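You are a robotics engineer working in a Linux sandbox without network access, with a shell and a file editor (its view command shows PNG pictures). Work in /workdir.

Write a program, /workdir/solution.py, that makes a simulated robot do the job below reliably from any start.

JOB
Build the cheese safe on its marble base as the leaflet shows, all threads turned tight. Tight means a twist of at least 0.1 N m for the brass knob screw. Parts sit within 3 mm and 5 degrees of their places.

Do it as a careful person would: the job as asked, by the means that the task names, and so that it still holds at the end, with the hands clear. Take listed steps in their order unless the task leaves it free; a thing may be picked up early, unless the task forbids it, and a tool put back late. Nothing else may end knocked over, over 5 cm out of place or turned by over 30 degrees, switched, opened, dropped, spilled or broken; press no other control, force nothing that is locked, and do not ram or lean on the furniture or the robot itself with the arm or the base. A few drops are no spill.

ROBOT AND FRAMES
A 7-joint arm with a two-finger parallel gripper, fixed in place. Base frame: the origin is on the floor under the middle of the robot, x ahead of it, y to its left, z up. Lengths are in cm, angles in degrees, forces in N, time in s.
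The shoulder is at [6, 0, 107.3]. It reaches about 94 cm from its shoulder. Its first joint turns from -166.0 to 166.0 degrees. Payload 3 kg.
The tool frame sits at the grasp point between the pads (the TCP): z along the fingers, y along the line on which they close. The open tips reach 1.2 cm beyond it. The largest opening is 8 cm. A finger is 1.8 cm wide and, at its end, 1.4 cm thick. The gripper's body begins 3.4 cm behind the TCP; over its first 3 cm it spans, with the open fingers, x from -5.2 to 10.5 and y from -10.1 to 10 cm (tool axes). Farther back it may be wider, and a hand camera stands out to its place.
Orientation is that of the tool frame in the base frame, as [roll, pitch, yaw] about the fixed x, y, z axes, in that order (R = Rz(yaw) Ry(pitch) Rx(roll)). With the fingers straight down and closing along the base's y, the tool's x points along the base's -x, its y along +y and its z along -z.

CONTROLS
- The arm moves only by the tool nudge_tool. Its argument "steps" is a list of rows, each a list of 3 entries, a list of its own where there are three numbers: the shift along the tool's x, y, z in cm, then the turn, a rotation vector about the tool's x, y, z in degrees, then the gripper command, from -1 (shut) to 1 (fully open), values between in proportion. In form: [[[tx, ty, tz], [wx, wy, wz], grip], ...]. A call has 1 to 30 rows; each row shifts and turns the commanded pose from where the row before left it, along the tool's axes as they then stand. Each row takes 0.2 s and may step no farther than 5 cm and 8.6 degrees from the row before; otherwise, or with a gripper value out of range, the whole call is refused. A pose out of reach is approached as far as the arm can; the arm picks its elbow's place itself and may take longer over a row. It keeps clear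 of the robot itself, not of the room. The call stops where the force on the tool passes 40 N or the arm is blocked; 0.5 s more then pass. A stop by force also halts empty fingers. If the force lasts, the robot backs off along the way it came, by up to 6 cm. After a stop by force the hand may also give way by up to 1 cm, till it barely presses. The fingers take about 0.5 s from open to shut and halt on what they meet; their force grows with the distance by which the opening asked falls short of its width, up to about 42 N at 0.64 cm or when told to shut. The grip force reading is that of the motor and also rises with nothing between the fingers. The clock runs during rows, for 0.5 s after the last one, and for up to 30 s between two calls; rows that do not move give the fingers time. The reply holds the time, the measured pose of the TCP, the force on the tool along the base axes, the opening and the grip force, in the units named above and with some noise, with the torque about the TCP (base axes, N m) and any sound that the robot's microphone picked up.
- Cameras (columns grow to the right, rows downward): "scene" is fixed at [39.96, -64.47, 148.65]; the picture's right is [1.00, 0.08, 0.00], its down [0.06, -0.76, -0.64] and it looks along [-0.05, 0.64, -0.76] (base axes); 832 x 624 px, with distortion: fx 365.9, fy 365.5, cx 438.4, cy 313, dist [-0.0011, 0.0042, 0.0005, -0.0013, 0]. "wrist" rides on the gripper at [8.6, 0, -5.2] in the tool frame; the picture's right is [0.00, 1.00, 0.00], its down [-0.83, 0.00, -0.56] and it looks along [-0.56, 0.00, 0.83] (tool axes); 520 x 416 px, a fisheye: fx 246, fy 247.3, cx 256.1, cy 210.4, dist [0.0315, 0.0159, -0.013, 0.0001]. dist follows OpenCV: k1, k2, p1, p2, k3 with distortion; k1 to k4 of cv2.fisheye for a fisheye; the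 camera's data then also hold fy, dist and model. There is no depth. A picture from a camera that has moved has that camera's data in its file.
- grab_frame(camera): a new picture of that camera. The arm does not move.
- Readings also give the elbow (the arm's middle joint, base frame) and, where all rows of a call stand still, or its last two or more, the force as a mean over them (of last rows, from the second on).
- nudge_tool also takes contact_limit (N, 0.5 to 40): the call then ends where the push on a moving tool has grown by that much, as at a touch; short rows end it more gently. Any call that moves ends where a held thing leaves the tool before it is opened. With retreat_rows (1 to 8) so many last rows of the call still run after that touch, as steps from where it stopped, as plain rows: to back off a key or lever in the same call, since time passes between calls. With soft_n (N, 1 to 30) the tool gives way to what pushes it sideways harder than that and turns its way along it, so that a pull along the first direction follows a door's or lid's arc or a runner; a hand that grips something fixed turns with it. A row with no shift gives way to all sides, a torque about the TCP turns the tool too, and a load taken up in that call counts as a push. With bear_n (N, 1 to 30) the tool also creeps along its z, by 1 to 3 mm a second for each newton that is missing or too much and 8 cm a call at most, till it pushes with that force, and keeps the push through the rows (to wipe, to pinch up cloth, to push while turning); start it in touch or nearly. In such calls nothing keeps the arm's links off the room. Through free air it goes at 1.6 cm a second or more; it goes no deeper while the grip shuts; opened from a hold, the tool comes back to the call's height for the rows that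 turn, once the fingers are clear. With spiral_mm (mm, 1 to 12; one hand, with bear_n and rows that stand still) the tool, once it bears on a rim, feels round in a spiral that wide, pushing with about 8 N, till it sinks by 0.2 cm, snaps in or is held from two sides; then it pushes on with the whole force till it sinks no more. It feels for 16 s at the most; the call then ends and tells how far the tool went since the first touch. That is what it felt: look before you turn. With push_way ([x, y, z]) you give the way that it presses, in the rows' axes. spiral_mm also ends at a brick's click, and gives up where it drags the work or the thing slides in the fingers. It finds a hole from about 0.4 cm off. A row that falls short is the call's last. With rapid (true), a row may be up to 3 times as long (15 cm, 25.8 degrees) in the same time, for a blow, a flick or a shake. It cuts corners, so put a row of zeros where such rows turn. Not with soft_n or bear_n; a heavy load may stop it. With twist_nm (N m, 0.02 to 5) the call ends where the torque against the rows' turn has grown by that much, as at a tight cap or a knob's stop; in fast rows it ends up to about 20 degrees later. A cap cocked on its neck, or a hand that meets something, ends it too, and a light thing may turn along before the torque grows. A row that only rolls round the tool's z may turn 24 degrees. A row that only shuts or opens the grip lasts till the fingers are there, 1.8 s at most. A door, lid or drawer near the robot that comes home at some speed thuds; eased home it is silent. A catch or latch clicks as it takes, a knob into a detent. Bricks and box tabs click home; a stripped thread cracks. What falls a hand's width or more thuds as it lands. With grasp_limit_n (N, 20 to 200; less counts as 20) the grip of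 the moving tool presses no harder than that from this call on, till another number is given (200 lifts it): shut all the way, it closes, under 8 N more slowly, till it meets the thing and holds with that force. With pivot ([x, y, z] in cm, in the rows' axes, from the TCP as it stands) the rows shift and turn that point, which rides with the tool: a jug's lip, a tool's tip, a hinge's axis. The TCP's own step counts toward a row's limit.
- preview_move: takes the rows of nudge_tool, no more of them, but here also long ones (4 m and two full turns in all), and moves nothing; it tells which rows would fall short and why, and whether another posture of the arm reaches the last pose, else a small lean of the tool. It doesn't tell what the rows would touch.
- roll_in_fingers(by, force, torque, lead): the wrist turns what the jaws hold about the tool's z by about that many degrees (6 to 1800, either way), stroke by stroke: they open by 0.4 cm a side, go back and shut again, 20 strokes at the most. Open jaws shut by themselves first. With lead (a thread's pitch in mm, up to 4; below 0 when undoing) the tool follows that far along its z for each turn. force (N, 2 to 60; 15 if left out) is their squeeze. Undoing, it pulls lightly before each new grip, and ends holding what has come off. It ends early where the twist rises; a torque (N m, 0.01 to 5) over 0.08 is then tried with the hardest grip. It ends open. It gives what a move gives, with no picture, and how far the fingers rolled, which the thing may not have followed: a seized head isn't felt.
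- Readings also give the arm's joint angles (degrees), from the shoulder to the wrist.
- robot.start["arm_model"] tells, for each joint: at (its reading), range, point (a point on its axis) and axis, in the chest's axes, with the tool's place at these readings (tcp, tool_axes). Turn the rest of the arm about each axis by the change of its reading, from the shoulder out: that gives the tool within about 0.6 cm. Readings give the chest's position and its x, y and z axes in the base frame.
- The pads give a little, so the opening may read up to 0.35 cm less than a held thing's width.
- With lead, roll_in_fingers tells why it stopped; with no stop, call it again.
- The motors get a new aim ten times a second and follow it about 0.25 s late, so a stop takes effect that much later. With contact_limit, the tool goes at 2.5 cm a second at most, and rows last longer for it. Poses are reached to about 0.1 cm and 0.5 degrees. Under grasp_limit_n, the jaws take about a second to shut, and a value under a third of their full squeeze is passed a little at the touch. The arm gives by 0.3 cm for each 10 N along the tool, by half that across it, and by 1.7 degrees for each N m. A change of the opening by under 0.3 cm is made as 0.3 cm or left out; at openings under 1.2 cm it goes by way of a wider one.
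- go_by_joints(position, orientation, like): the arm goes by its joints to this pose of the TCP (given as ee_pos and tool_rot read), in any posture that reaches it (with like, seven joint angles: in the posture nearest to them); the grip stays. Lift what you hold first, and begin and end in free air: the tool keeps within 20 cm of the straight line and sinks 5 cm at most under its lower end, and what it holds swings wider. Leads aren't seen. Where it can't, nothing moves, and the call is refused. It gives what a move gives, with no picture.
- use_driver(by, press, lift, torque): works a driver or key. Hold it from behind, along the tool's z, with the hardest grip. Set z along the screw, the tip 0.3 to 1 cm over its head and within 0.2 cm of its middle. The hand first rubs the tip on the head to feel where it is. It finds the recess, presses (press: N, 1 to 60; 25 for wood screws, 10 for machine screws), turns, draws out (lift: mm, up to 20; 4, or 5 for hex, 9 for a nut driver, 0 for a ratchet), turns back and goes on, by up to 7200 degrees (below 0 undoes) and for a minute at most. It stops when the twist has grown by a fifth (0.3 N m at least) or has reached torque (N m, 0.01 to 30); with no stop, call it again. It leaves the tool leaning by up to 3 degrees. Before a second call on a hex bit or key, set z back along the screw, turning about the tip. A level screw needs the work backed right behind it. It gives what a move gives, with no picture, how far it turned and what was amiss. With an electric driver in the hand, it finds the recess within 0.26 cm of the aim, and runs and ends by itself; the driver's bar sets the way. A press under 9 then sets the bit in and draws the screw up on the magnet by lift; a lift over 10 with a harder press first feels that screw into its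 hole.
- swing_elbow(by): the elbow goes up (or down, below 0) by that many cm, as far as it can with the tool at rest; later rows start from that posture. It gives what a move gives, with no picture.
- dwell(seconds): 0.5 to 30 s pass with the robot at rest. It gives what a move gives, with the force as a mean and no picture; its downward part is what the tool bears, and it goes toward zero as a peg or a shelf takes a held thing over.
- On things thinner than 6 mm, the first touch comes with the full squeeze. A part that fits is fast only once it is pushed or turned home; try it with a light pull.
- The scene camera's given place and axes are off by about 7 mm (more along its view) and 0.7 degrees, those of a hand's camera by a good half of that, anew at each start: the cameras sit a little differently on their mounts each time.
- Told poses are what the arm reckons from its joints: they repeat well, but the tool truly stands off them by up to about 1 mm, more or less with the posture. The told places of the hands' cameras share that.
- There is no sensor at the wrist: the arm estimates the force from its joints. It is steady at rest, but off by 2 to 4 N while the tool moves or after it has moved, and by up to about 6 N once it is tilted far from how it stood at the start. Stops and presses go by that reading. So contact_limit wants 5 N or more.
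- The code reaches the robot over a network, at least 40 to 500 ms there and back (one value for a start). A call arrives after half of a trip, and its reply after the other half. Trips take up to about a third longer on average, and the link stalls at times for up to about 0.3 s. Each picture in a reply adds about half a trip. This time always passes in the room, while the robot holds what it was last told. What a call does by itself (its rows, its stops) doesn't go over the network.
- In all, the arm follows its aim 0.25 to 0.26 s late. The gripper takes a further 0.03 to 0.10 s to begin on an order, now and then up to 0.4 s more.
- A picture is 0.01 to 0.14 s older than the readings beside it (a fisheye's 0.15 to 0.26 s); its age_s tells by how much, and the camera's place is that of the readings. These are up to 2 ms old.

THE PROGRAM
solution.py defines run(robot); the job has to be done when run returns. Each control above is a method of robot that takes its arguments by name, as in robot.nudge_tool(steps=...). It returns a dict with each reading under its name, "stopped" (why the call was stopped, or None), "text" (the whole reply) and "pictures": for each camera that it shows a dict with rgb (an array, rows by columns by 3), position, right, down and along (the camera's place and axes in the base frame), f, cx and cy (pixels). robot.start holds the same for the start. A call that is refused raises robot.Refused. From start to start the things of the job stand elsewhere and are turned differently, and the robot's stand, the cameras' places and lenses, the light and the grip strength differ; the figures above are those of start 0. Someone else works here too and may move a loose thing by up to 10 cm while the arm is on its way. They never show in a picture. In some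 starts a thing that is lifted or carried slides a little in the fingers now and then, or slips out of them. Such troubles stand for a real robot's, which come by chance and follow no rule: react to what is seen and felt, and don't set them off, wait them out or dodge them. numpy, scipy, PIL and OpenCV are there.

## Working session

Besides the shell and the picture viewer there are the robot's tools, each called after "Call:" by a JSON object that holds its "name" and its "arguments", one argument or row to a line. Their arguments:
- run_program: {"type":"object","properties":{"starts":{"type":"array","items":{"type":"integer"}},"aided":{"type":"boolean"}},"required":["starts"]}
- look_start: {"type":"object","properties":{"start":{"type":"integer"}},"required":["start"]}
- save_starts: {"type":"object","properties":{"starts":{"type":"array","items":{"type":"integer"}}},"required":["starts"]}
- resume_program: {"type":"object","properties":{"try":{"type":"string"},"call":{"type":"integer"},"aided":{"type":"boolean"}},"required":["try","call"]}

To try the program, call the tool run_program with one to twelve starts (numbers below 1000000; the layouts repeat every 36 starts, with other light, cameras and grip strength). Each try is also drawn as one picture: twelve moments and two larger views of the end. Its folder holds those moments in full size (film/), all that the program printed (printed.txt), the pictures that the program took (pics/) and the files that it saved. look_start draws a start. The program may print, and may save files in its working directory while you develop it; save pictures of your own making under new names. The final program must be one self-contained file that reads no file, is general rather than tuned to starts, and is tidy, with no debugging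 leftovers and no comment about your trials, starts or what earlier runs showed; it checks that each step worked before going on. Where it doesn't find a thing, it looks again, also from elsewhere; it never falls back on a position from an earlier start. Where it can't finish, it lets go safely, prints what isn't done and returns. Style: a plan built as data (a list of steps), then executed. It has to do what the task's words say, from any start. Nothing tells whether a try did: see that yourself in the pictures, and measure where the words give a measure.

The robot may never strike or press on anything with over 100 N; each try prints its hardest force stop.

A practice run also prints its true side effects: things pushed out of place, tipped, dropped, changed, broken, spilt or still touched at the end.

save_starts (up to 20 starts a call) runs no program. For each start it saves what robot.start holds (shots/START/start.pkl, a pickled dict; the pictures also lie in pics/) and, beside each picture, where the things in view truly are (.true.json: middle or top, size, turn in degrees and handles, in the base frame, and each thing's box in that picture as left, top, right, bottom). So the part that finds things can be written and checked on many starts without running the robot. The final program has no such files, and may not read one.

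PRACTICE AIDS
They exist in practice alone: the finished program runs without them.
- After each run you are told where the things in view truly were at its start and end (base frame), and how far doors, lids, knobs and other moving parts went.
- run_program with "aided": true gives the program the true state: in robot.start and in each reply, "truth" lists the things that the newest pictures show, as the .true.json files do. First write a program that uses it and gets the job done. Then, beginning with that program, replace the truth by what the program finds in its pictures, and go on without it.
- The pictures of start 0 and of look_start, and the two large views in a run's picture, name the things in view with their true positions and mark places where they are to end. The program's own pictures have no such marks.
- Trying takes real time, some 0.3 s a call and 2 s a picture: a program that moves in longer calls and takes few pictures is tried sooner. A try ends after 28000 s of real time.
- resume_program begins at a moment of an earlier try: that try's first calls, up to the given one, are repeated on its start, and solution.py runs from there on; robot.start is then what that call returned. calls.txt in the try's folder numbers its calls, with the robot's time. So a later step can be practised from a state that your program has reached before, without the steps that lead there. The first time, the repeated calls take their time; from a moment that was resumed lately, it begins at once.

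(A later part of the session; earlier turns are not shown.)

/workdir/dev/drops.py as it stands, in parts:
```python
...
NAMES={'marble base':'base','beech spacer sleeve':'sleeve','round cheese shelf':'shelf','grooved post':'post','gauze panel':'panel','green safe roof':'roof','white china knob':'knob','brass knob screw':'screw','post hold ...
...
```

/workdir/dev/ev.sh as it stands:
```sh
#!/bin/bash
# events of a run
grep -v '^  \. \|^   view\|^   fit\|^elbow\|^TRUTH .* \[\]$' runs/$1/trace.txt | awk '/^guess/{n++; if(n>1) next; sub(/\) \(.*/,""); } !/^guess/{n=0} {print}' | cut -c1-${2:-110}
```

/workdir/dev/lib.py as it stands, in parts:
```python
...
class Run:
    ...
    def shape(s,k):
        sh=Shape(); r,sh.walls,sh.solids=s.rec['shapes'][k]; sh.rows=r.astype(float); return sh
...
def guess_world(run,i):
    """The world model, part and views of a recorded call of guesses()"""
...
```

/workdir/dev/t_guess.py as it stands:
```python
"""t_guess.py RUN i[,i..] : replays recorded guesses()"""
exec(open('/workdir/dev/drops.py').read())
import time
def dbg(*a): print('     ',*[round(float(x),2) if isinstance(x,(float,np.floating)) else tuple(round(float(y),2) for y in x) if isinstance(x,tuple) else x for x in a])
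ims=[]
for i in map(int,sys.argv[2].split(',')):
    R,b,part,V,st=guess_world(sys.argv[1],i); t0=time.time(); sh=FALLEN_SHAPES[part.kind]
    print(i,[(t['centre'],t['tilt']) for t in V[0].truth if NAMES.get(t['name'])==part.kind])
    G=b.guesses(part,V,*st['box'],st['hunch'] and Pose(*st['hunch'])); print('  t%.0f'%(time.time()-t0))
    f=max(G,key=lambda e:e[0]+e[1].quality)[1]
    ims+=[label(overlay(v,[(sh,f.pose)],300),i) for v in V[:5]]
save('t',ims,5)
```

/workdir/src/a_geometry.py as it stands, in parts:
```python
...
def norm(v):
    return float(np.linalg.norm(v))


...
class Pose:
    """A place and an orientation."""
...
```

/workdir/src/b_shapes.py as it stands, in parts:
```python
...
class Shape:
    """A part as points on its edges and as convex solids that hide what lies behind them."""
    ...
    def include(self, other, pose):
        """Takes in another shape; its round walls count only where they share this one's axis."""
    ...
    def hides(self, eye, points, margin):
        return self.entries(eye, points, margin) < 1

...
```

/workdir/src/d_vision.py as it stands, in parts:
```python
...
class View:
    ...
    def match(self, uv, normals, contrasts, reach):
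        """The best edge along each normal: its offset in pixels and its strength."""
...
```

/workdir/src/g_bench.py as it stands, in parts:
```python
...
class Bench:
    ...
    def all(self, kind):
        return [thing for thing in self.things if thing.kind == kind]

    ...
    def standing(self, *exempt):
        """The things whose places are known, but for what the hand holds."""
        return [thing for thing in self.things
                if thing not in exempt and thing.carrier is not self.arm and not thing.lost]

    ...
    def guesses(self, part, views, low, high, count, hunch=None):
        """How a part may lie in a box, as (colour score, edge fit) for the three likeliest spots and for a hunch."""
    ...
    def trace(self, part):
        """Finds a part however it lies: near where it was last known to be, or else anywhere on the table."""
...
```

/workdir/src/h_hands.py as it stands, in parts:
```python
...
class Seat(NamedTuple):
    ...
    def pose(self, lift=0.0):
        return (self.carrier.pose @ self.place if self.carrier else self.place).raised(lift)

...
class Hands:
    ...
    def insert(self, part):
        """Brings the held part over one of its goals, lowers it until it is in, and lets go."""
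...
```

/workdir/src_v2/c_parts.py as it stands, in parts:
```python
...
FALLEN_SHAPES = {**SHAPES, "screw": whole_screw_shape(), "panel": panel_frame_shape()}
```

```bash
cd /workdir && cat src/d_vision.py; grep -n "panel\|GREEN" src/c_parts.py src/b_shapes.py
```

```text
# ------------------------------------------------------------------------------------ vision

def hand_shape(opening):
    """The fingers and the palm in the tool's frame, as far as they block the wrist camera."""
    hand, inner = Shape().block((-30, -30, -30), (2.6, 30, -3.7)), opening / 2
    for side in (1, -1):
        for half, near, far, low, high in ((1.0, 0.0, 1.5, -1.2, 1.25), (1.15, 0.5, 2.4, -2.2, -0.3),
                                           (1.3, 0.2, 3.0, -4.0, -1.6)):
            ys = sorted((side * (inner + near), side * (inner + far)))
            hand.block((-half, ys[0], low), (half, ys[1], high))
    return hand


def told_camera(picture):
    axes = np.array([picture[name] for name in ("right", "down", "along")], float).T
    return Pose(picture["position"], Rotation.from_matrix(axes).as_matrix())


def edge_strength(step, contrast):
    """How strong a step in colour is, where it is of the expected kind."""
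    grey = step.mean(-1, keepdims=True)
    plain = np.sqrt(3 * grey[..., 0] ** 2 + 4 * ((step - grey) ** 2).sum(-1))
    return np.where(contrast.any(-1), np.maximum((step * contrast).sum(-1), 0), plain)


class View:
    """A wrist picture with the tool's pose and the camera's mount on the tool."""

    def __init__(self, picture, tool, opening, mount):
        self.image = cv2.GaussianBlur(picture["rgb"].astype(np.float32), (0, 0), 0.7)
        self.focal = np.array([picture["f"], picture["fy"]])
        self.centre = np.array([picture["cx"], picture["cy"]])
        self.distortion = np.r_[1, picture["dist"]][::-1]
        self.tool, self.hand = tool, hand_shape(opening)
        self.blockers = []              # (shape, pose) of known things that may be in the way
        self.earlier = None             # a view from the same pose
        self.camera = tool @ mount

    def imagined(self, tool, blockers):
        """The same camera on the tool at another pose, to foresee what it would show."""
        view = copy(self)
        view.tool, view.camera, view.blockers = tool, tool @ self.tool.inverse() @ self.camera, blockers
        return view

    def project(self, points, camera=None):
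        q = (camera or self.camera).inverse()(points)
        radius = np.hypot(q[..., 0], q[..., 1]) + 1e-12
        angle = np.arctan2(radius, q[..., 2])
        scale = angle * np.polyval(self.distortion, np.minimum(angle, 1.6) ** 2) / radius
        return q[..., :2] * scale[..., None] * self.focal + self.centre

    def rays(self, uv):
        """The directions in which pixels look."""
        flat, angles = (uv - self.centre) / self.focal, np.linspace(0, 1.6, 200)
        angle = np.interp(np.linalg.norm(flat, axis=1), angles * np.polyval(self.distortion, angles ** 2), angles)
        return np.c_[unit(flat) * np.sin(angle)[:, None], np.cos(angle)] @ self.camera.R.T

    def frames(self, uv):
        """Which pixels lie well inside the picture and its round field."""
        half = np.array(self.image.shape[1::-1]) / 2
        return (np.abs(uv - half) < half - 6).all(-1) & (np.linalg.norm(uv - half, axis=-1) < half[0] - 8)

    def shows(self, points):
        """Which points lie in the picture and are not behind the hand or a blocker."""
        inside = self.frames(self.project(points))
        for shape, pose in [(self.hand, self.tool)] + self.blockers:
            back = pose.inverse()
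            inside[inside] = ~shape.hides(back(self.camera.p), back(points[inside]), 0.11)
        return inside

    def sample(self, uv, image=None):
        uv = np.asarray(uv, np.float32)
        return cv2.remap(self.image if image is None else image, uv[..., 0], uv[..., 1],
                         cv2.INTER_CUBIC, borderMode=cv2.BORDER_REPLICATE)

    def sight(self, shape, pose):
        """The edges of a shape that this view should show: points, normals in the picture, contrasts."""
        eye = pose.inverse()(self.camera.p)
        rows = shape.edges(eye)
        rows = rows[~shape.hides(eye, rows[:, :3], -0.03)]
        points = pose(rows[:, :3])
        keep = self.shows(points)
        rows, points = rows[keep], points[keep]
        uv = self.project(points)
        along = self.project(points + 0.02 * rows[:, 3:6] @ pose.R.T) - uv
        inward = self.project(points + 0.02 * rows[:, 6:9] @ pose.R.T) - uv
        normals = unit(along)[:, ::-1] * (1, -1)
        normals *= np.where((normals * inward).sum(1) < 0, -1, 1)[:, None]
        return rows[:, :3], uv, normals, rows[:, 9:]

    def profiles(self, uv, normals, contrasts, reach):
        """How strongly an edge shows at each half pixel along each normal, from -reach to reach."""
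        offsets = np.arange(-reach - 0.5, reach + 0.75, 0.5)
        line = uv[:, None] + offsets[None, :, None] * normals[:, None]
        side = normals[:, None, ::-1] * (1, -1)
        colours = sum(self.sample(line + s * side) for s in (-1.2, 0, 1.2)) / 3
        return offsets[1:-1], edge_strength(colours[:, 2:] - colours[:, :-2], contrasts[:, None])

    def match(self, uv, normals, contrasts, reach):
        """The best edge along each normal: its offset in pixels and its strength."""
        offsets, strength = self.profiles(uv, normals, contrasts, reach + 0.5)
        left, middle, right = strength[:, :-2], strength[:, 1:-1], strength[:, 2:]
        peaks = np.where((middle >= left) & (middle > right), middle, 0)
        best = (np.sqrt(peaks) * np.exp(-0.5 * (offsets[1:-1] / reach) ** 2)).argmax(1)
        i = np.arange(len(uv))
        a, b, c = left[i, best], middle[i, best], right[i, best]
        fine = np.clip(0.5 * (a - c) / np.minimum(a - 2 * b + c, -1e-6), -0.5, 0.5)
        return offsets[1:-1][best] + 0.5 * fine, peaks[i, best]


class Fit:
    """The outcome of an edge fit."""

    def __init__(self, x, errors, strengths):
        self.x, self.count = x, len(errors)
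        self.agreeing = (np.abs(errors) < 0.8) & (strengths > 2.5)
        self.quality = float(self.agreeing.mean()) if self.count else 0.0
        self.pose = None

    def support(self, chance=0.45):
        """How many more points agree than chance would give."""
        return (self.quality - chance) * self.count


def fit_edges(sightings, spread, reaches, start=None):
    """Fits parameters x, whose prior is zero with the given spread, to the edges in the pictures.

    Each sighting is (view, shape, place); place(x) gives the shape's pose and the camera's.
    """
    spread = np.array(spread, float)
    free = np.flatnonzero(spread > 0)
    x = np.zeros(len(spread)) if start is None else np.array(start, float)
    errors = strengths = np.zeros(0)
    for reach in reaches:
        found = []
        for view, shape, place in sightings:
            pose, view.camera = place(x)
            points, uv, normals, contrasts = view.sight(shape, pose)
            if len(points):
                offsets, strength = view.match(uv, normals, contrasts, reach)
                found.append((view, place, points, normals, (uv * normals).sum(1) + offsets, strength))
        if not found:
            return Fit(x, np.zeros(0), np.zeros(0))

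        def residuals(x):
            parts = []
            for view, place, points, normals, aims, _ in found:
                pose, camera = place(x)
                parts.append((view.project(pose(points), camera) * normals).sum(1) - aims)
            return np.concatenate(parts)

        strengths = np.concatenate([entry[-1] for entry in found])
        errors = residuals(x)
        slopes = np.array([residuals(x + 1e-3 * np.eye(len(x))[i]) - errors for i in free]).T / 1e-3
        trust = strengths ** 2 / (strengths ** 2 + 36)
        prior, step = spread[free] ** -2, np.zeros(len(free))
        for scale in np.geomspace(reach, max(0.35, reach / 5), 6):
            weights = trust / (1 + ((errors + slopes @ step) / scale) ** 2) ** 2
            step = -np.linalg.solve(slopes.T @ (slopes * weights[:, None]) + np.diag(prior),
                                    slopes.T @ (weights * errors) + prior * x[free])
        x[free] += step
        errors = errors + slopes @ step
    return Fit(x, errors, strengths)


def grid(**axes):
    """All combinations of shifts (x, y, z) and turns (rx, ry, rz), each given as (extent, step)."""
    ticks = [np.arange(-extent, extent + step / 2, step) for extent, step in
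             (axes.get(name, (0, 1)) for name in ("x", "y", "z", "rx", "ry", "rz"))]
    return np.stack(np.meshgrid(*ticks), -1).reshape(-1, 6)


def edge_scorer(views, shape, pose, frame):
    """A function that tells how well a shape's edges show after each of some moves of a frame."""
    within, sights = frame.inverse() @ pose, []
    for view in views:
        points, _, normals, contrasts = view.sight(shape, pose)
        pick = np.random.default_rng(0).permutation(len(points))[:200 // len(views)]
        if len(pick):
            sights.append((view, within(points[pick]), normals[pick], contrasts[pick]))

    def scores(moves, width=1.5):
        turns, total = turn(moves[:, 3:]).transpose(0, 2, 1), np.zeros(len(moves))
        for view, points, normals, contrasts in sights:
            uv = view.project(frame(points @ turns + moves[:, None, :3]))
            strength = edge_strength(view.sample(uv + width * normals) - view.sample(uv - width * normals), contrasts)
            total += (strength ** 2 / (strength ** 2 + 15 ** 2)).sum(1)
        return total

    return scores


def sweep(views, shape, pose, frame, moves):
    """The poses that the moves of a frame give a shape, those whose edges show best first."""
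    scorer = edge_scorer(views, shape, pose, frame)
    scores = np.concatenate([scorer(batch) for batch in np.array_split(moves, len(moves) // 1000 + 1)])
    while scores.max() > 0:
        best = moves[scores.argmax()]
        yield frame.varied(best) @ frame.inverse() @ pose
        scores[(np.abs(moves - best) <= 0.21 * np.ptp(moves, axis=0)).all(1)] = 0


def climb(views, shape, pose, frame, size):
    """Breeds moves of a frame, of about the given size, toward the pose at which a shape's edges show best."""
    scorer, rng, best = edge_scorer(views, shape, pose, frame), np.random.default_rng(0), np.zeros((30, 6))
    for scale in np.geomspace(1, 0.12, 7):
        moves = np.vstack([best, np.tile(best, (19, 1)) + scale * np.array(size) * rng.normal(size=(570, 6))])
        best = moves[np.argsort(-scorer(moves, 1.5 + 1.5 * scale), kind="stable")[:30]]
    return frame.varied(best[0]) @ frame.inverse() @ pose


def fit_pose(views, shape, pose, spread, frame=None, moves=None, enough=0.88, reaches=(4, 3, 2, 1.5, 1.5)):
    """Refines a shape's pose. The spread says how far it may shift and turn in the given frame.

    Where that doesn't fit well enough, it starts again from the most promising of the moves.
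    """
    frame = frame or pose
    within = frame.inverse() @ pose

    def refine(start):
        origin = start @ within.inverse()
        fit = fit_edges([(view, shape, lambda x, view=view: (origin.varied(x) @ within, view.camera))
                         for view in views], spread, reaches)
        fit.pose = origin.varied(fit.x) @ within
        return fit

    near = refine(pose)
    if moves is None or near.quality >= enough:
        return near
    others = [refine(start) for start in islice(sweep(views, shape, pose, frame, moves), 3)]
    return max([near] + others, key=lambda fit: fit.quality + 0.05 * (fit is near))
src/c_parts.py:51:def panel_shape():
src/c_parts.py:53:    shape = Shape().outline(rectangle(PANEL_LONG, 0.6), PANEL_HIGH, 0.45, GREEN)
src/c_parts.py:82:def panel_rim_shape():
src/c_parts.py:83:    """What shows of a panel that is seen edge on, from over its end toward x."""
src/c_parts.py:86:        shape.line((-a, side * t, PANEL_HIGH), (a, side * t, PANEL_HIGH), 0.9, -side * Y, GREEN)
src/c_parts.py:87:        shape.line((a, side * t, 0), (a, side * t, PANEL_HIGH), 0.9, -side * Y, GREEN)
src/c_parts.py:88:    for x, z, inward, contrast in ((a, 0, Z, GREEN), (a, PANEL_HIGH, -X, ANY), (-a, PANEL_HIGH, X, GREEN)):
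src/c_parts.py:93:def panel_frame_shape():
src/c_parts.py:94:    """A panel's four bars, from any side."""
src/c_parts.py:97:        shape.outline(rectangle(PANEL_LONG, PANEL_HIGH), z, 0.9, GREEN)
src/c_parts.py:98:        shape.outline(rectangle(PANEL_LONG - 2 * BAR, PANEL_HIGH - 2 * BAR)[::-1], z, 0.9, GREEN)
src/c_parts.py:138:          "post": post_shape(), "panel": panel_shape(), "roof": roof_shape(), "knob": knob_shape(),
src/c_parts.py:144:HELD_SHAPES = {**SHAPES, "screw": shank_shape(), "panel": panel_rim_shape()}
src/c_parts.py:145:FALLEN_SHAPES = {**SHAPES, "screw": whole_screw_shape(), "panel": panel_frame_shape()}
src/b_shapes.py:5:ANY, DARK, GREEN, WHITE, BLUE = np.array([[0, 0, 0], [-0.58, -0.58, -0.58], [-1.3, 2.0, -0.7],
```

```bash
cd /workdir && (timeout 250 python3 dev/t_guess.py 063_start41 0,1 2>&1 | cut -c1-200; cp view/t.png view/t41.png) & (sleep 1; cd /workdir; sed -n 48,100p src/c_parts.py; cat dev/drops.py | head -60); wait
```

```text
    return shape


def panel_shape():
    """It is long along x and thin along y."""
    shape = Shape().outline(rectangle(PANEL_LONG, 0.6), PANEL_HIGH, 0.45, GREEN)
    for x, y in rectangle(PANEL_LONG, 0.6):
        shape.line((x, y, 2), (x, y, PANEL_HIGH), 0.9, -np.sign(x) * X)
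    return shape.block((-PANEL_LONG / 2, -0.3, 0), (PANEL_LONG / 2, 0.3, PANEL_HIGH))


def roof_shape():
    shape = Shape().outline(rectangle(18, 18), ROOF_PLATE, 0.6)
    shape.ring(2.2, ROOF_HIGH, 32).ring(0.75, ROOF_HIGH, 24, DARK)
    return shape.block((-9, -9, 0), (9, 9, ROOF_PLATE)).drum(2.2, ROOF_PLATE, ROOF_HIGH)


def knob_shape():
    shape = Shape().ring(0.32, KNOB_HIGH, 16, DARK).ring(1.7, KNOB_HIGH - 0.3, 36).ring(1.4, KNOB_HIGH, 24)
    shape.ring(0.75, 0, 24, DARK).ring(1.68, 0, 24).wall([(0, 1.7), (KNOB_HIGH - 0.3, 1.7)], 0.3, WHITE)
    return shape.drum(1.7, 0, KNOB_HIGH - 0.3).drum(1.4, 0, KNOB_HIGH)


def screw_shape():
    shape = Shape().ring(0.5, SCREW_HIGH - 0.1, 20)
    return shape.drum(0.5, SHANK, SCREW_HIGH - 0.1).drum(0.25, 0, SHANK)


def shank_shape():
    """What shows of the screw while the fingers cover its head."""
    shape = Shape().wall([(0.15, 0.29), (1.05, 0.29)], 0.1).ring(0.28, 0.12, 16).ring(0.5, SHANK, 24)
    return shape.drum(0.28, 0.12, SHANK).drum(0.5, SHANK, SCREW_HIGH - 0.1)


def panel_rim_shape():
    """What shows of a panel that is seen edge on, from over its end toward x."""
    shape, a, t = Shape(), PANEL_LONG / 2, 0.3
    for side in (1, -1):
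        shape.line((-a, side * t, PANEL_HIGH), (a, side * t, PANEL_HIGH), 0.9, -side * Y, GREEN)
        shape.line((a, side * t, 0), (a, side * t, PANEL_HIGH), 0.9, -side * Y, GREEN)
    for x, z, inward, contrast in ((a, 0, Z, GREEN), (a, PANEL_HIGH, -X, ANY), (-a, PANEL_HIGH, X, GREEN)):
        shape.line((x, -0.2, z), (x, 0.2, z), 0.03, inward, contrast)
    return shape.block((-a, -t, 0), (a, t, PANEL_HIGH))


def panel_frame_shape():
    """A panel's four bars, from any side."""
    shape, flat = Shape(), Pose(PANEL_HIGH / 2 * Z, turn(90 * X))
    for z in (-0.3, 0.3):
        shape.outline(rectangle(PANEL_LONG, PANEL_HIGH), z, 0.9, GREEN)
        shape.outline(rectangle(PANEL_LONG - 2 * BAR, PANEL_HIGH - 2 * BAR)[::-1], z, 0.9, GREEN)
    half = np.array([PANEL_LONG / 2, PANEL_HIGH / 2, 0.3])
    for axis in (X, Y):
exec(open('/workdir/dev/lib.py').read())
NAMES={'marble base':'base','beech spacer sleeve':'sleeve','round cheese shelf':'shelf','grooved post':'post','gauze panel':'panel','green safe roof':'roof','white china knob':'knob','brass knob screw':'screw','post holder':'stand','panel holder':'rack','screwdriver holder':'block','cross screwdriver':'driver'}
def cases(run):
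    R=Run(run); st=R.rec['steps']; out={}
    for i,s in enumerate(st):
        if not s['name'].startswith('look'): continue
        k=s['name'][5:]; end=st[i+1]['call'] if i+1<len(st) else 1e9
        idx=[j for j,v in enumerate(R.rec['views']) if s['call']<v['call']<=end]
        loose=[t for t in s['things'] if t[0]==k and t[2] is None]
        if not idx or not loose or k not in R.rec['portrait']: continue
        held=[Pose(*t[1]) for t in s['things'] if t[0]==k and t[2] not in(None,-1)]
        T=[t for j in idx for t in R.rec['views'][j]['truth'] if NAMES.get(t['name'])==k]
        if k in('post','panel'):
            car=[Pose(*s['things'][t[2]][1])@Pose(*t[1]) for t in s['things'] if t[0]==k and t[2] is not None]
            T=[t for t in T if min(norm(np.array(t['centre'][:2])-c.p[:2]) for c in car)>1.5 or t['tilt']>20 and k=='post']
        out[k]=dict(step=s,idx=idx,truth=T[0] if T else None,fell=Pose(*loose[0][1]),portrait=R.rec['portrait'][k])
    return R,out
RUNS=[d.split('/')[-1] for d in sorted(glob.glob('/workdir/runs/027*'))]
def crop(R,c,half=None,size=260):
    p=np.array(c['truth']['centre']); V=[R.view(j) for j in c['idx']]
    v=max(V,key=lambda v:v.shows(p[None])[0]*100-norm(v.camera.p-p)); uv=v.project(p); w=2*half*246/norm(v.camera.p-p)
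    return overlay(v,[],size,box=(uv[0]-w/2,uv[1]-w/2,w))
0 [([42.2, 50.9, 81.1], 0), ([62.9, 34.2, 79.8], 3), ([65.6, 36.9, 79.7], 0), ([68.5, 39.6, 79.7], 0)]
      guess panel (0.27, 0.33) 432 [62.814 34.249 79.83 ] 3.58 (0.13, 0.12, 0.33) (90.0, 52.0, 4.0)
      guess panel (0.27, 0.33) 431 [62.816 34.252 79.809] 3.54 (0.11, 0.32, 0.33) (90.0, 4.0, 4.0)
      guess panel (0.23, 0.06) 394 [61.845 33.452 78.805] 89.35 (0.1, 0.11, 0.06) (90.0, 20.0, 89.0)
      guess panel (0.22, 0.13) 310 [64.055 38.418 76.945] 90.0 (0.13, 0.14, 0.17) (90.0, 170.0, 90.0)
  t23
1 [([42.2, 50.9, 81.1], 0), ([62.9, 34.2, 79.8], 3), ([65.6, 36.9, 79.7], 0), ([68.5, 39.6, 79.7], 0)]
      guess panel (0.23, 0.31) 435 [62.844 34.243 79.747] 3.52 (0.1, 0.01, 0.14, 0.31) (90.0, 111.0, 27.0, 4.0)
      guess panel (0.19, 0.14) 588 [65.716 37.041 84.848] 90.64 (0.14, 0.1, 0.1) (91.0, 150.0, 91.0)
  t10
```

View /workdir/view/t41.png

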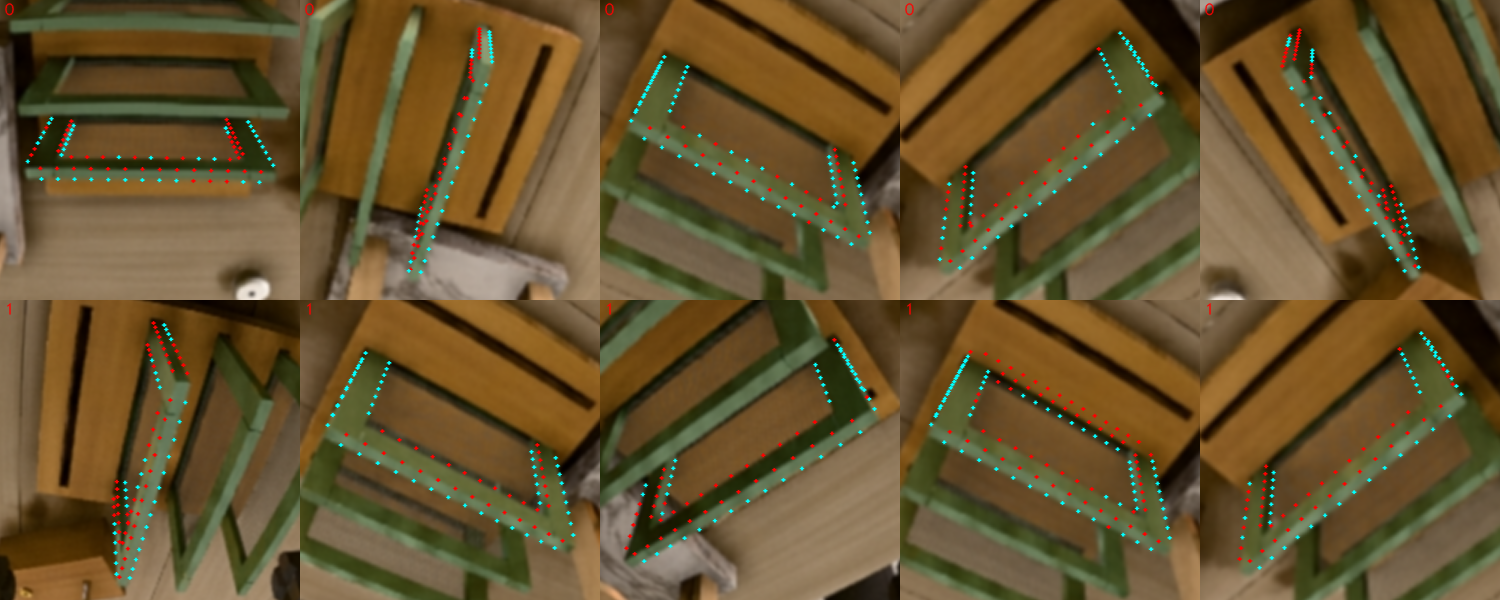

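```bash
cd /workdir && cat src/b_shapes.py; sed -n 98,108p src/c_parts.py; grep -n "def guess_world" -A28 dev/lib.py; ls runs | tail -60 | tr '\n' ' '
```

```text
# ------------------------------------------------------------------------------------ shapes

# What tells an edge's inside from its outside, as weights on the picture's red, green and blue.
ANY, DARK, GREEN, WHITE, BLUE = np.array([[0, 0, 0], [-0.58, -0.58, -0.58], [-1.3, 2.0, -0.7],
                                          [-0.2, 0.2, 1.0], [-1.0, -0.2, 1.2]])


class Shape:
    """A part as points on its edges and as convex solids that hide what lies behind them."""

    def __init__(self):
        self.rows = np.zeros((0, 12))   # point, tangent, inward direction, contrast
        self.walls = []                 # round walls: their outlines depend on the viewpoint
        self.solids = []                # each as (plane normals, plane offsets)
        self.cloud = np.zeros((0, 3))   # points all over its surface, for keeping clear of it

    def add(self, points, tangents, inward, contrast):
        columns = np.broadcast_arrays(points, tangents, inward, contrast)
        self.rows = np.vstack([self.rows, np.hstack(columns)])
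        return self

    def line(self, a, b, step, inward=Z, contrast=ANY):
        a, b = np.array(a, float), np.array(b, float)
        n = max(1, round(norm(b - a) / step))
        share = (np.arange(n)[:, None] + 1.0) / (n + 1)
        return self.add(a + share * (b - a), unit(b - a), inward, contrast)

    def outline(self, corners, z, step, contrast=ANY):
        """A level polygon, given anticlockwise."""
        points = np.array([(x, y, z) for x, y in corners])
        for a, b in zip(points, np.roll(points, -1, 0)):
            self.line(a, b, step, np.cross(Z, unit(b - a)), contrast)
        return self

    def ring(self, radius, z, count, contrast=ANY, centre=(0, 0)):
        angles = 2 * np.pi * (np.arange(count) + 0.5) / count
        out = np.c_[np.cos(angles), np.sin(angles), np.zeros(count)]
        return self.add(radius * out + (*centre, z), np.cross(Z, out), -out, contrast)

    def block(self, low, high):
        self.solids.append((np.vstack([np.eye(3), -np.eye(3)]), np.r_[high, -np.array(low)]))
        ticks = [np.linspace(a, b, min(int((b - a) / 1.5) + 2, 21)) for a, b in zip(low, high)]
        points = np.stack(np.meshgrid(*ticks), -1).reshape(-1, 3)
        self.cloud = np.vstack([self.cloud, points[((points == low) | (points == high)).any(1)]])
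        return self

    def drum(self, radius, low, high):
        normals = np.array([toward(a) for a in range(0, 360, 18)] + [Z, -Z])
        self.solids.append((normals, np.r_[np.full(20, radius * 0.985), high, -low]))
        rim = radius * normals[:20:1 if radius > 2 else 2]
        self.cloud = np.vstack([self.cloud] + [rim + z * Z for z in np.linspace(
            low, high, int((high - low) / 1.5) + 2)])
        return self

    def include(self, other, pose):
        """Takes in another shape; its round walls count only where they share this one's axis."""
        rows = other.rows
        self.add(pose(rows[:, :3]), rows[:, 3:6] @ pose.R.T, rows[:, 6:9] @ pose.R.T, rows[:, 9:])
        if norm(pose.p[:2]) < 0.2 and pose.lean < 3:
            self.walls += [(z + pose.p[2], *rest) for z, *rest in other.walls]
        self.solids += [(n @ pose.R.T, d + n @ pose.R.T @ pose.p) for n, d in other.solids]
        self.cloud = np.vstack([self.cloud, pose(other.cloud)])
        return self

    def wall(self, profile, step, contrast=ANY, oval=1.0):
        """The outline of a round wall through (height, radius) pairs; oval scales it along y."""
        heights, radii = np.array(profile, float).T
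        z = np.arange(heights[0] + step / 2, heights[-1], step)
        radius = np.interp(z, heights, radii)
        slope = (np.interp(z + 0.02, heights, radii) - np.interp(z - 0.02, heights, radii)) / 0.04
        self.walls.append((z, radius, slope, contrast, oval))
        return self

    def edges(self, eye):
        """The edge rows as seen from a point in the shape's own frame."""
        rows = [self.rows]
        distance, facing = max(np.hypot(eye[0], eye[1]), 1e-6), unit(eye * (1, 1, 0))
        for z, radius, slope, contrast, oval in self.walls:
            cos = (radius + slope * (eye[2] - z)) / distance
            keep = np.abs(cos) < 0.9
            cos, sin = cos[keep, None], np.sqrt(1 - cos[keep, None] ** 2)
            for side in (1, -1):
                out = cos * facing + side * sin * np.cross(Z, facing)
                rows.append(np.hstack([out * (1, oval, 0) * radius[keep, None] + z[keep, None] * Z,
                                       unit(Z + slope[keep, None] * out), -out,
                                       np.broadcast_to(contrast, out.shape)]))
        return np.vstack(rows)

    def entries(self, eye, points, margin):
        """At what share of the way to each point a ray enters the solids, grown by the margin; 1 if never."""
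        first = np.ones(len(points))
        for normals, offsets in self.solids:
            room = offsets + margin - normals @ eye
            rate = (points - eye) @ normals.T
            at = room / np.where(np.abs(rate) < 1e-9, 1e-9, rate)
            enters = np.where(rate < -1e-9, at, 0).max(1)
            leaves = np.where(rate >= -1e-9, at, 1).min(1)
            first = np.where(enters < leaves, np.minimum(first, enters), first)
        return first

    def hides(self, eye, points, margin):
        return self.entries(eye, points, margin) < 1

    def depths(self, points):
        """About how far inside the solids the points are; below zero outside."""
        return np.max([(offsets - points @ normals.T).min(1) for normals, offsets in self.solids], 0)

    @property
    def middle(self):
        return (self.cloud.min(0) + self.cloud.max(0)) / 2


class Relief:
    """The heights of some (shape, pose) items over a floor, as a map."""

    STEP, CORNER, SIZE = 0.25, np.array([-50, -75]), 760

    def __init__(self, items, floor):
        self.heights = np.full((self.SIZE, self.SIZE), floor, np.float32)
        for shape, pose in items:
            corners, back = self.cells(pose(shape.cloud)), pose.inverse()
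            i, j = np.mgrid[tuple(slice(c.min(), c.max() + 1) for c in corners)].reshape(2, -1)
            feet = np.c_[self.CORNER + self.STEP * np.c_[i, j], np.zeros(len(i))]
            tops = 1e6 * (1 - shape.entries(back(feet.mean(0) + 1e6 * Z), back(feet), 0))
            self.heights[i, j] = np.maximum(self.heights[i, j], tops)

    def cells(self, points):
        cells = np.clip((points[..., :2] - self.CORNER) / self.STEP + 0.5, 0, self.SIZE - 1).astype(int)
        return cells[..., 0], cells[..., 1]

    def widened(self, by):
        """With everything wider by so much on each side, or narrower if it is below zero."""
        relief, size = copy(self), 2 * round(abs(by) / self.STEP) + 1
        disc = cv2.getStructuringElement(cv2.MORPH_ELLIPSE, (size, size))
        relief.heights = (cv2.dilate if by > 0 else cv2.erode)(self.heights, disc)
        return relief

    def at(self, points):
        return self.heights[self.cells(points)]

    def gap(self, points):
        """How far a body of points is over the relief."""
        return (points[..., 2] - self.at(points)).min(-1)


def rectangle(length, width, x=0.0, y=0.0):
    return [(x + i * length / 2, y + j * width / 2) for i, j in ((1, 1), (-1, 1), (-1, -1), (1, -1))]

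        shape.outline(rectangle(PANEL_LONG - 2 * BAR, PANEL_HIGH - 2 * BAR)[::-1], z, 0.9, GREEN)
    half = np.array([PANEL_LONG / 2, PANEL_HIGH / 2, 0.3])
    for axis in (X, Y):
        inset = (2 * half - BAR) * axis
        shape.block(-half + inset, half).block(-half, half - inset)
    return Shape().include(shape, flat)


def whole_screw_shape():
    return shank_shape().ring(0.5, SCREW_HIGH - 0.1, 20)

80:def guess_world(run,i):
81-    """The world model, part and views of a recorded call of guesses()"""
82-    R=Run(run); st=R.rec['guesses'][i]; arm=FakeArm(); arm.mount=Pose(*st['mount']); b=Bench(arm); b.table_z,b.table_tint=st['table'][:2]; b.table=Pose(*st['table'][2])
83-    b.things=[Thing(k,Pose(*p)) for k,p,_ in st['things']]
84-    for t,(_,_,c) in zip(b.things,st['things']): t.carrier=None if c is None else arm if c<0 else b.things[c]
85-    for t,(l,f,c,h) in zip(b.things,st['extra']):
86-        t.lost,t.fallen=l,f; t.home=h and Seat(b.things[h[0]],Pose(*h[1]),h[2],h[3])
87-        if c: t.colours=np.zeros(np.prod(BINS),np.float32); t.colours[c[0]]=c[1]
88-    V=[R.view(j,arm.mount) for j in st['views']]; part=b.things[st['part']]
89-    for v,e in zip(V,st.get('earlier',[])):
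90-        if e is not None:
91-            v.earlier=R.view(e,arm.mount); b.memory[part]=[]; v.earlier.image[render(v.earlier,[(part.shape,part.home.pose())],.4)[1]==0]=np.nan
92-    return R,b,part,V,st
93-def crop_at(v,p,half,size=260):
94-    p=np.array(p,float); uv=v.project(p); w=2*half*246/norm(v.camera.p-p)
95-    return overlay(v,[],size,box=(uv[0]-w/2,uv[1]-w/2,w))
043_start7 044_start0 045_start0 046_start7 047_start7 048_start7 049_start2 050_start13 050_start14 050_start15 050_start16 050_start17 050_start18 050_start20 050_start21 051_start20 052_start13 052_start14 052_start15 052_start16 052_start17 052_start18 052_start21 052_start22 053_start18 053_start21 054_start18 055_start18 056_start18 057_start23 057_start24 057_start26 057_start27 057_start30 057_start31 058_start25 058_start28 058_start32 058_start33 058_start34 058_start35 059_start35 060_start35 061_start36 061_start37 061_start39 061_start40 061_start43 061_start47 061_start55 061_start65 062_start43 063_start38 063_start41 063_start42 063_start44 063_start45 063_start46 063_start48 063_start49 
```

```bash
cd /workdir && python3 - <<'E'
import sys; sys.path.insert(0,'dev'); from sub import *
sub('b','''        self.cloud = np.zeros((0, 3))   # points all over its surface, for keeping clear of it
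''','''        self.cloud = np.zeros((0, 3))   # points all over its surface, for keeping clear of it
        self.plain = False              # its edges don't show against its own faces
''')
sub('b','''        rows = [self.rows]
''','''        beside = self.rows[:, :3] - 0.03 * self.rows[:, 6:9]
        rows = [self.rows[~self.hides(eye, 2 * beside - eye, 0)] if self.plain else self.rows]
''')
sub('c','''    return Shape().include(shape, flat)
''','''    shape = Shape().include(shape, flat)
    shape.plain = True
    return shape
''')
E
cat > dev/t_list.py <<'E'
import pickle,glob,sys,gzip
exec(open('/workdir/dev/drops.py').read())
for d in sorted(glob.glob('/workdir/runs/*')):
    n=d.split('/')[-1]
    if int(n[:3])<47: continue
    try: R=Run(n)
    except Exception as e: continue
    G=R.rec.get('guesses',[])
    idx=[i for i,st in enumerate(G) if st['things'][st['part']][0]==sys.argv[1]]
    if idx: print(n,idx[:12],len(idx))
E
timeout 500 python3 dev/t_list.py panel
```

```text
047_start7 [0, 1, 2, 3, 4, 5, 6] 7
048_start7 [0, 1, 2, 3, 4, 5, 6, 7, 8, 9, 10, 11] 42
049_start2 [0] 1
057_start24 [0, 1, 2, 3, 4, 5, 6, 7, 8, 9, 10, 11] 57
057_start26 [0, 1, 2, 3] 4
057_start30 [2, 3, 4, 5, 6, 7, 8, 9, 10, 11] 10
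057_start31 [2, 3] 2
058_start28 [2, 3, 4, 5] 4
058_start32 [0, 1, 2] 3
058_start35 [0, 1, 2, 3] 4
063_start41 [0, 1, 2, 3, 4, 5, 6, 7, 8, 9, 10, 11] 60
063_start46 [2, 3, 4, 5, 6, 7, 8] 7
063_start49 [0, 1, 2, 3, 4, 5, 6, 7, 8, 9, 10, 11] 46
```

```bash
cd /workdir && cat > dev/t_g2.py <<'E'
"""t_g2.py RUN:i,.. ... : replays guesses(), compact"""
exec(open('/workdir/dev/drops.py').read())
import time
for a in sys.argv[1:]:
    run,ii=a.split(':')
    for i in map(int,ii.split(',')):
        R,b,part,V,st=guess_world(run,i); sh=FALLEN_SHAPES[part.kind]
        T=[t for v in V for t in v.truth if NAMES.get(t['name'])==part.kind]
        known=[o.pose(o.shape.middle) for o in b.standing(part) if o.kind==part.kind]
        T=[t for t in T if all(norm(np.array(t['centre'])-k)>1 for k in known)]
        G=b.guesses(part,V,*st['box'],st['hunch'] and Pose(*st['hunch']))
        print(run,i,'hunch' if st['hunch'] else 'wide',T and (T[0]['centre'],T[0]['tilt']),' | '.join('s%.2f q%.2f n%d e%.1f'%(s,f.quality,f.count,norm(f.pose(sh.middle)-T[0]['centre']) if T else -1) for s,f in G),flush=True)
E
(timeout 560 python3 dev/t_g2.py 063_start41:0,1,2,3,4 063_start49:0,1,2,3,4 063_start46:2,3,4 047_start7:0,1 049_start2:0 > /tmp/a.txt 2>&1 &
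timeout 560 python3 dev/t_g2.py 057_start24:0,1,2,3,4 057_start26:0,1 057_start30:2,3,4,5 057_start31:2,3 058_start28:2,3 058_start32:0,1 058_start35:0,1 > /tmp/b.txt 2>&1; wait); cat /tmp/a.txt /tmp/b.txt
```

```text
063_start41 0 wide ([62.9, 34.2, 79.8], 3) s0.27 q0.60 n260 e0.1 | s0.27 q0.60 n260 e0.1 | s0.23 q0.25 n349 e2.1 | s0.22 q0.21 n252 e2.3
063_start41 1 hunch ([62.9, 34.2, 79.8], 3) s0.23 q0.53 n274 e0.1 | s0.19 q0.20 n275 e3.1
063_start41 2 hunch ([62.9, 34.2, 79.8], 3) s0.24 q0.54 n274 e0.1 | s0.23 q0.22 n254 e2.2
063_start41 3 hunch ([62.9, 34.2, 79.8], 3) s0.23 q0.61 n280 e0.2 | s0.23 q0.17 n371 e2.1
063_start41 4 hunch ([62.9, 34.2, 79.8], 3) s0.22 q-0.03 n114 e5.6 | s0.21 q0.01 n235 e7.0
063_start49 0 wide ([63.6, 32.1, 82.1], 101) s0.30 q0.51 n367 e0.1 | s0.22 q0.52 n367 e0.1 | s0.20 q0.15 n363 e5.2 | s0.18 q0.22 n312 e2.1
063_start49 1 hunch ([63.6, 32.1, 82.1], 101) s0.29 q0.55 n312 e0.1 | s0.25 q0.45 n326 e0.1
063_start49 2 hunch ([63.6, 32.1, 82.1], 101) s0.29 q0.57 n312 e0.1 | s0.26 q0.53 n332 e0.2
063_start49 3 hunch ([63.6, 32.1, 82.1], 101) s0.26 q0.46 n336 e0.1
063_start49 4 hunch ([63.6, 32.1, 82.1], 101) s0.29 q0.47 n365 e0.1 | s0.22 q0.49 n356 e0.2
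063_start46 2 wide ([56.2, 30.1, 75.9], 109) s0.40 q0.76 n413 e0.0 | s0.39 q0.75 n413 e0.0 | s0.36 q0.76 n413 e0.0 | s0.35 q0.74 n413 e0.0
063_start46 3 hunch ([56.2, 30.1, 75.9], 109) s0.40 q0.70 n447 e0.1
063_start46 4 hunch ([51.8, 24.9, 74.3], 90) s0.41 q0.71 n284 e0.1
047_start7 0 hunch ([62.0, 38.7, 76.9], 90) s0.54 q0.77 n210 e0.1
047_start7 1 hunch ([63.0, 40.2, 76.9], 90) s0.52 q0.82 n191 e0.1
049_start2 0 hunch ([65.9, 6.2, 74.3], 90) s0.59 q0.74 n297 e0.0
057_start24 0 wide ([66.7, 31.3, 81.5], 0) s0.30 q0.81 n317 e0.1 | s0.30 q0.81 n317 e0.1 | s0.29 q0.81 n317 e0.1 | s0.19 q0.19 n366 e5.4
057_start24 1 hunch ([66.7, 31.3, 81.5], 0) s0.32 q0.77 n321 e0.1
057_start24 2 hunch ([66.7, 31.3, 81.5], 0) s0.32 q0.76 n335 e0.1 | s0.28 q0.78 n332 e0.1
057_start24 3 hunch ([66.7, 31.3, 81.5], 0) s0.30 q0.78 n323 e0.1 | s0.27 q0.40 n261 e2.0
057_start24 4 hunch ([66.7, 31.3, 81.5], 0) s0.30 q0.83 n323 e0.1 | s0.28 q0.80 n311 e0.1
057_start26 0 wide ([60.9, 30.8, 76.9], 90) s0.42 q0.91 n266 e0.0 | s0.42 q0.91 n266 e0.0 | s0.32 q0.91 n266 e0.0 | s0.31 q0.92 n266 e0.0
057_start26 1 hunch ([60.9, 30.8, 76.9], 90) s0.42 q0.84 n296 e0.0 | s0.35 q0.84 n296 e0.0
057_start30 2 wide ([59.6, 43.4, 79.7], 0) s0.32 q0.22 n278 e2.0 | s0.30 q0.27 n267 e2.0 | s0.28 q0.51 n212 e8.0 | s0.28 q0.65 n222 e4.1
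057_start30 3 hunch ([59.6, 43.4, 79.7], 0) s0.28 q0.62 n193 e4.1 | s0.25 q0.20 n287 e2.4
057_start30 4 hunch ([59.6, 43.4, 79.7], 0) s0.31 q0.54 n200 e8.0 | s0.27 q0.63 n179 e4.1
057_start30 5 hunch ([59.6, 43.4, 79.7], 0) s0.26 q0.55 n222 e4.0 | s0.25 q0.22 n302 e2.0
057_start31 2 wide ([54.7, 37.2, 81.4], 39) s0.40 q0.67 n385 e0.1 | s0.38 q0.67 n385 e0.1 | s0.37 q0.67 n385 e0.1 | s0.36 q0.67 n385 e0.1
057_start31 3 hunch ([54.7, 37.2, 81.4], 39) s0.40 q0.71 n379 e0.1 | s0.28 q0.72 n379 e0.1
058_start28 2 wide ([51.0, 29.9, 77.9], 44) s0.21 q0.33 n355 e1.5 | s0.18 q0.26 n376 e3.7 | s0.18 q0.74 n428 e0.1 | s0.18 q0.73 n429 e0.1
058_start28 3 hunch ([51.0, 29.9, 77.9], 44) s0.17 q0.68 n444 e0.1 | s0.17 q0.69 n444 e0.1
058_start32 0 wide ([53.8, 24.0, 77.9], 78) s0.48 q0.76 n420 e0.0 | s0.43 q0.76 n420 e0.0
058_start32 1 hunch ([53.8, 24.0, 77.9], 78) s0.51 q0.70 n433 e0.0 | s0.37 q0.70 n433 e0.0
058_start35 0 wide ([41.1, 31.1, 75.6], 90) s0.51 q0.75 n459 e0.1 | s0.49 q0.75 n458 e0.1 | s0.39 q0.75 n459 e0.1
058_start35 1 hunch ([41.1, 31.1, 75.6], 90) s0.49 q0.78 n503 e0.1 | s0.36 q0.49 n473 e0.8
```

```bash
cd /workdir && bash dev/ev.sh 057_start30 200 | grep -n -i "panel" | head -40; cat > /tmp/x.py <<'E'
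exec(open('/workdir/dev/drops.py').read())
R,b,part,V,st=guess_world('057_start30',2)
print([(o.pose(o.shape.middle).round(1),o.carrier and o.carrier.kind,o.lost) for o in b.all('panel')])
print({tuple(t['centre']) for v in V for t in v.truth if NAMES.get(t['name'])=='panel'})
E
python3 /tmp/x.py
```

```text
1:FORCE {'panel': [2], 'shelf': [1]}
61:STEP bring the panels within reach call 215 cpu 65
62:STEP slide in panel 1 call 215 cpu 65
63:grasp panel yaw 180.0 tilt 0.0 (0.99, 0.0, 0.0) [0.  0.  9.8] to base 0.0
64:width panel 0.51
65:down panel [0. 0. 0.] 1.5 -0.02
66:STEP slide in panel 2 call 238 cpu 66
68:grasp panel yaw 180.0 tilt 0.0 (0.99, 0.0, 0.0) [0.  0.  9.8] to base 0.0
69:width panel 0.54
70:TROUBLE slide in panel 2 it slipped out of the fingers
71:TRACE panel [59.67 43.47 74.31]
72:guess panel (0.32, 0.17) 532 [60.96 45.07 80.47] 31.86 (0.16, 0.17, 0.13
73:TROUBLE slide in panel 2 the panel was not found again
74:grasp panel yaw 180.0 tilt 0.0 (0.99, 0.0, 0.0) [0.  0.  9.8] to base 0.0
75:width panel 0.54
76:down panel [0. 0. 0.] 1.5 -0.01
77:STEP slide in panel 3 call 376 cpu 212
78:grasp panel yaw 180.0 tilt 0.0 (1.0, 0.0, 0.0) [0.  0.  9.8] to base 0.0
79:width panel 0.51
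80:down panel [0. 0. 0.] 1.4 -0.07
81:STEP slide in panel 4 call 398 cpu 214
82:grasp panel yaw 180.0 tilt 0.0 (0.99, 0.0, 0.0) [0.  0.  9.8] to base 0.0
83:width panel 0.54
84:down panel [0. 0. 0.] 1.5 -0.06
[(array([65.5, 51.1, 79.8]), 'rack', False), (array([63.1, 47.9, 79.8]), 'rack', False), (array([59.7, 43.5, 79.3]), None, True), (array([33.1, 57.2, 81.2]), 'base', False)]
{(64.5, 49.8, 79.7), (62.1, 46.6, 79.7), (33.1, 57.2, 81.1), (59.6, 43.4, 79.7)}
```

```bash
cd /workdir && grep -h "fit panel" runs/061_start36/trace.txt | head -12 | cut -c1-170; grep -n "def dbg_fit" -A16 dev/dbg.py; grep -h "fit panel" runs/063_start41/trace.txt | grep -v fallen | tail -12 | cut -c1-170
```

```text
16:def dbg_fit(kind,views,shape,pose,fit,tag=''):
17-    dbg('   fit',len(_REC['fits']),tag,kind,[v.index for v in views],'q%.2f'%fit.quality,'n%d'%fit.count,np.r_[fit.pose.p-pose.p,turn_of(fit.pose.R@pose.R.T)],'|',fit.pose.p,fit.pose.yaw,_truth(kind,fit.pose,views[-1]))
18-    _REC['fits'].append((kind,tag,[(v.index,v.camera.p,v.camera.R,[(_key(s),p.p,p.R) for s,p in v.blockers]) for v in views],_key(shape),pose.p,pose.R,fit.pose.p,fit.pose.R,fit.quality))
19-def _key(s):
20-    k=hash((s.rows.round(2).tobytes(),len(s.solids),len(s.walls))); _REC['shapes'].setdefault(k,(s.rows.astype(np.float32),s.walls,s.solids)); return k
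21-def _truth(kind,pose,v):
22-    T=[t for t in v.truth if _NAMES.get(t['name'])==kind]
23-    if not T: return ''
24-    mid=pose([0,0,SHAPES[kind].cloud[:,2].max()/2]); t=min(T,key=lambda t:norm(t['centre']-mid))
25-    return f"T {mid-t['centre']} {wrap(pose.yaw-t['yaw']):.0f} tilt {t['tilt']}"
26-def _state(b):
27-    P=lambda p:None if p is None else (p.p,p.R)
28-    return dict(call=_N[0],mount=P(b.arm.mount),told=P(b.arm.told_mount),opening=b.arm.opening,skew=b.arm.skew,table=(b.table_z,b.table_tint,P(b.table)),
29-        things=[(t.kind,P(t.place),-1 if t.carrier is b.arm else b.things.index(t.carrier) if t.carrier else None) for t in b.things],
30-        extra=[(t.lost,t.fallen,None if t.colours is None or not(t.lost or t.fallen or t.carrier is b.arm or t.kind in('driver','screw')) else (np.flatnonzero(t.colours>1e-6).astype(np.int32),t.colours[t.colours>1e-6]),t.home and (b.things.index(t.home.carrier),P(t.home.place),t.home.mouth,t.home.drop)) for t in b.things])
31-def dbg_guess(b,part,views,low,high,count,hunch):
32-    _REC.setdefault('guesses',[]).append(dict(_state(b),part=b.things.index(part),views=[v.index for v in views],earlier=[v.earlier and v.earlier.index for v in views],box=(np.array(low),np.array(high),count),hunch=hunch and (hunch.p,hunch.R)))
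```

```bash
cd /workdir && grep -h "   fit [0-9]*  panel" runs/061_start36/trace.txt | head -8 | cut -c1-170; echo; python3 - <<'E'
import re,glob,numpy as np
two,one,held=[],[],[]
for f in glob.glob('/workdir/runs/06[13]_start*/trace.txt')+glob.glob('/workdir/runs/05[278]_start*/trace.txt'):
    for l in open(f):
        m=re.match(r'\s+fit \d+ (\w*) panel \[([^\]]*)\] q([\d.]+) n(\d+)',l)
        if m:
            n=len(m.group(2).replace(',',' ').split()); q=float(m.group(3))
            if m.group(1)=='held': held.append(q)
            elif m.group(1)=='' : (two if n==2 else one).append(q)
for nm,a in (('two',two),('one',one),('held',held)):
    print(nm,len(a),np.percentile(a,[0,2,5,10,25,50,90]).round(2))
E
grep -h "   fit [0-9]*  panel" runs/063_start41/trace.txt | tail -4 | cut -c1-170
```

```text
   fit 373  panel [81, 82] q0.97 n175 [-0.01 -0.   -0.   -0.    0.01 -0.05] | [ 62.02 -25.73  74.81] 90.33 T [0.02 0.07 0.06] -180 tilt 0
   fit 378  panel [85] q1.00 n52 [ 0.02 -0.    0.    0.    0.   -0.  ] | [55.11 -4.87 76.21] 85.23 T [0.01 0.03 0.06] -180 tilt 0
   fit 381  panel [86, 87] q0.90 n172 [-0.    0.   -0.    0.   -0.14 -0.01] | [ 66.04 -25.72  74.81] 90.32 T [ 0.03 -0.02  0.06] -180 tilt 0
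   fit 386  panel [90] q1.00 n54 [0. 0. 0. 0. 0. 0.] | [ 61.48 -12.4   76.21] 175.44 T [-0.02  0.1   0.06] -180 tilt 0
   fit 389  panel [91, 92] q0.95 n175 [-0.    0.01 -0.    0.   -0.26 -0.05] | [ 70.06 -25.68  74.81] 90.43 T [0.04 0.02 0.06] -180 tilt 0
   fit 394  panel [95] q0.96 n52 [ 0.01 -0.    0.01  0.    0.    0.  ] | [69.06 -6.03 76.21] 85.48 T [0.06 0.17 0.06] -180 tilt 0
   fit 397  panel [96, 97] q0.95 n175 [-0.    0.01 -0.    0.   -0.02  0.02] | [ 74.03 -25.7   74.81] 90.45 T [ 0.03 -0.    0.06] -180 tilt 0
   fit 402  panel [100] q0.98 n52 [0.   0.01 0.01 0.   0.   0.  ] | [62.64  1.57 76.22] 175.41 T [-0.06  0.07  0.07] -180 tilt 0

two 134 [0.72 0.77 0.81 0.86 0.9  0.93 0.97]
one 176 [0.04 0.06 0.09 0.11 0.36 0.96 1.  ]
held 466 [0.   0.   0.   0.   0.44 0.86 0.97]
   fit 1311  panel [279] q0.33 n78 [-0.04 -0.04 -0.09  0.    0.    0.  ] | [62.71 34.06 74.75] 134.23 T [-0.19 -0.14 -0.1 ] -180 tilt 3
   fit 1313  panel [279] q0.32 n78 [0.02 0.02 0.04 0.   0.   0.  ] | [62.65 34.02 74.88] 134.27 T [-0.25 -0.18  0.03] -180 tilt 3
   fit 1554  panel [322] q0.32 n78 [-0.02 -0.03 -0.07  0.    0.    0.  ] | [62.72 34.06 74.78] 134.23 T [-0.18 -0.14 -0.07] -180 tilt 3
   fit 1556  panel [322] q0.36 n78 [-0.02 -0.01 -0.04  0.    0.    0.  ] | [62.68 34.09 74.8 ] 134.1 T [-0.22 -0.11 -0.05] -180 tilt 3
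```

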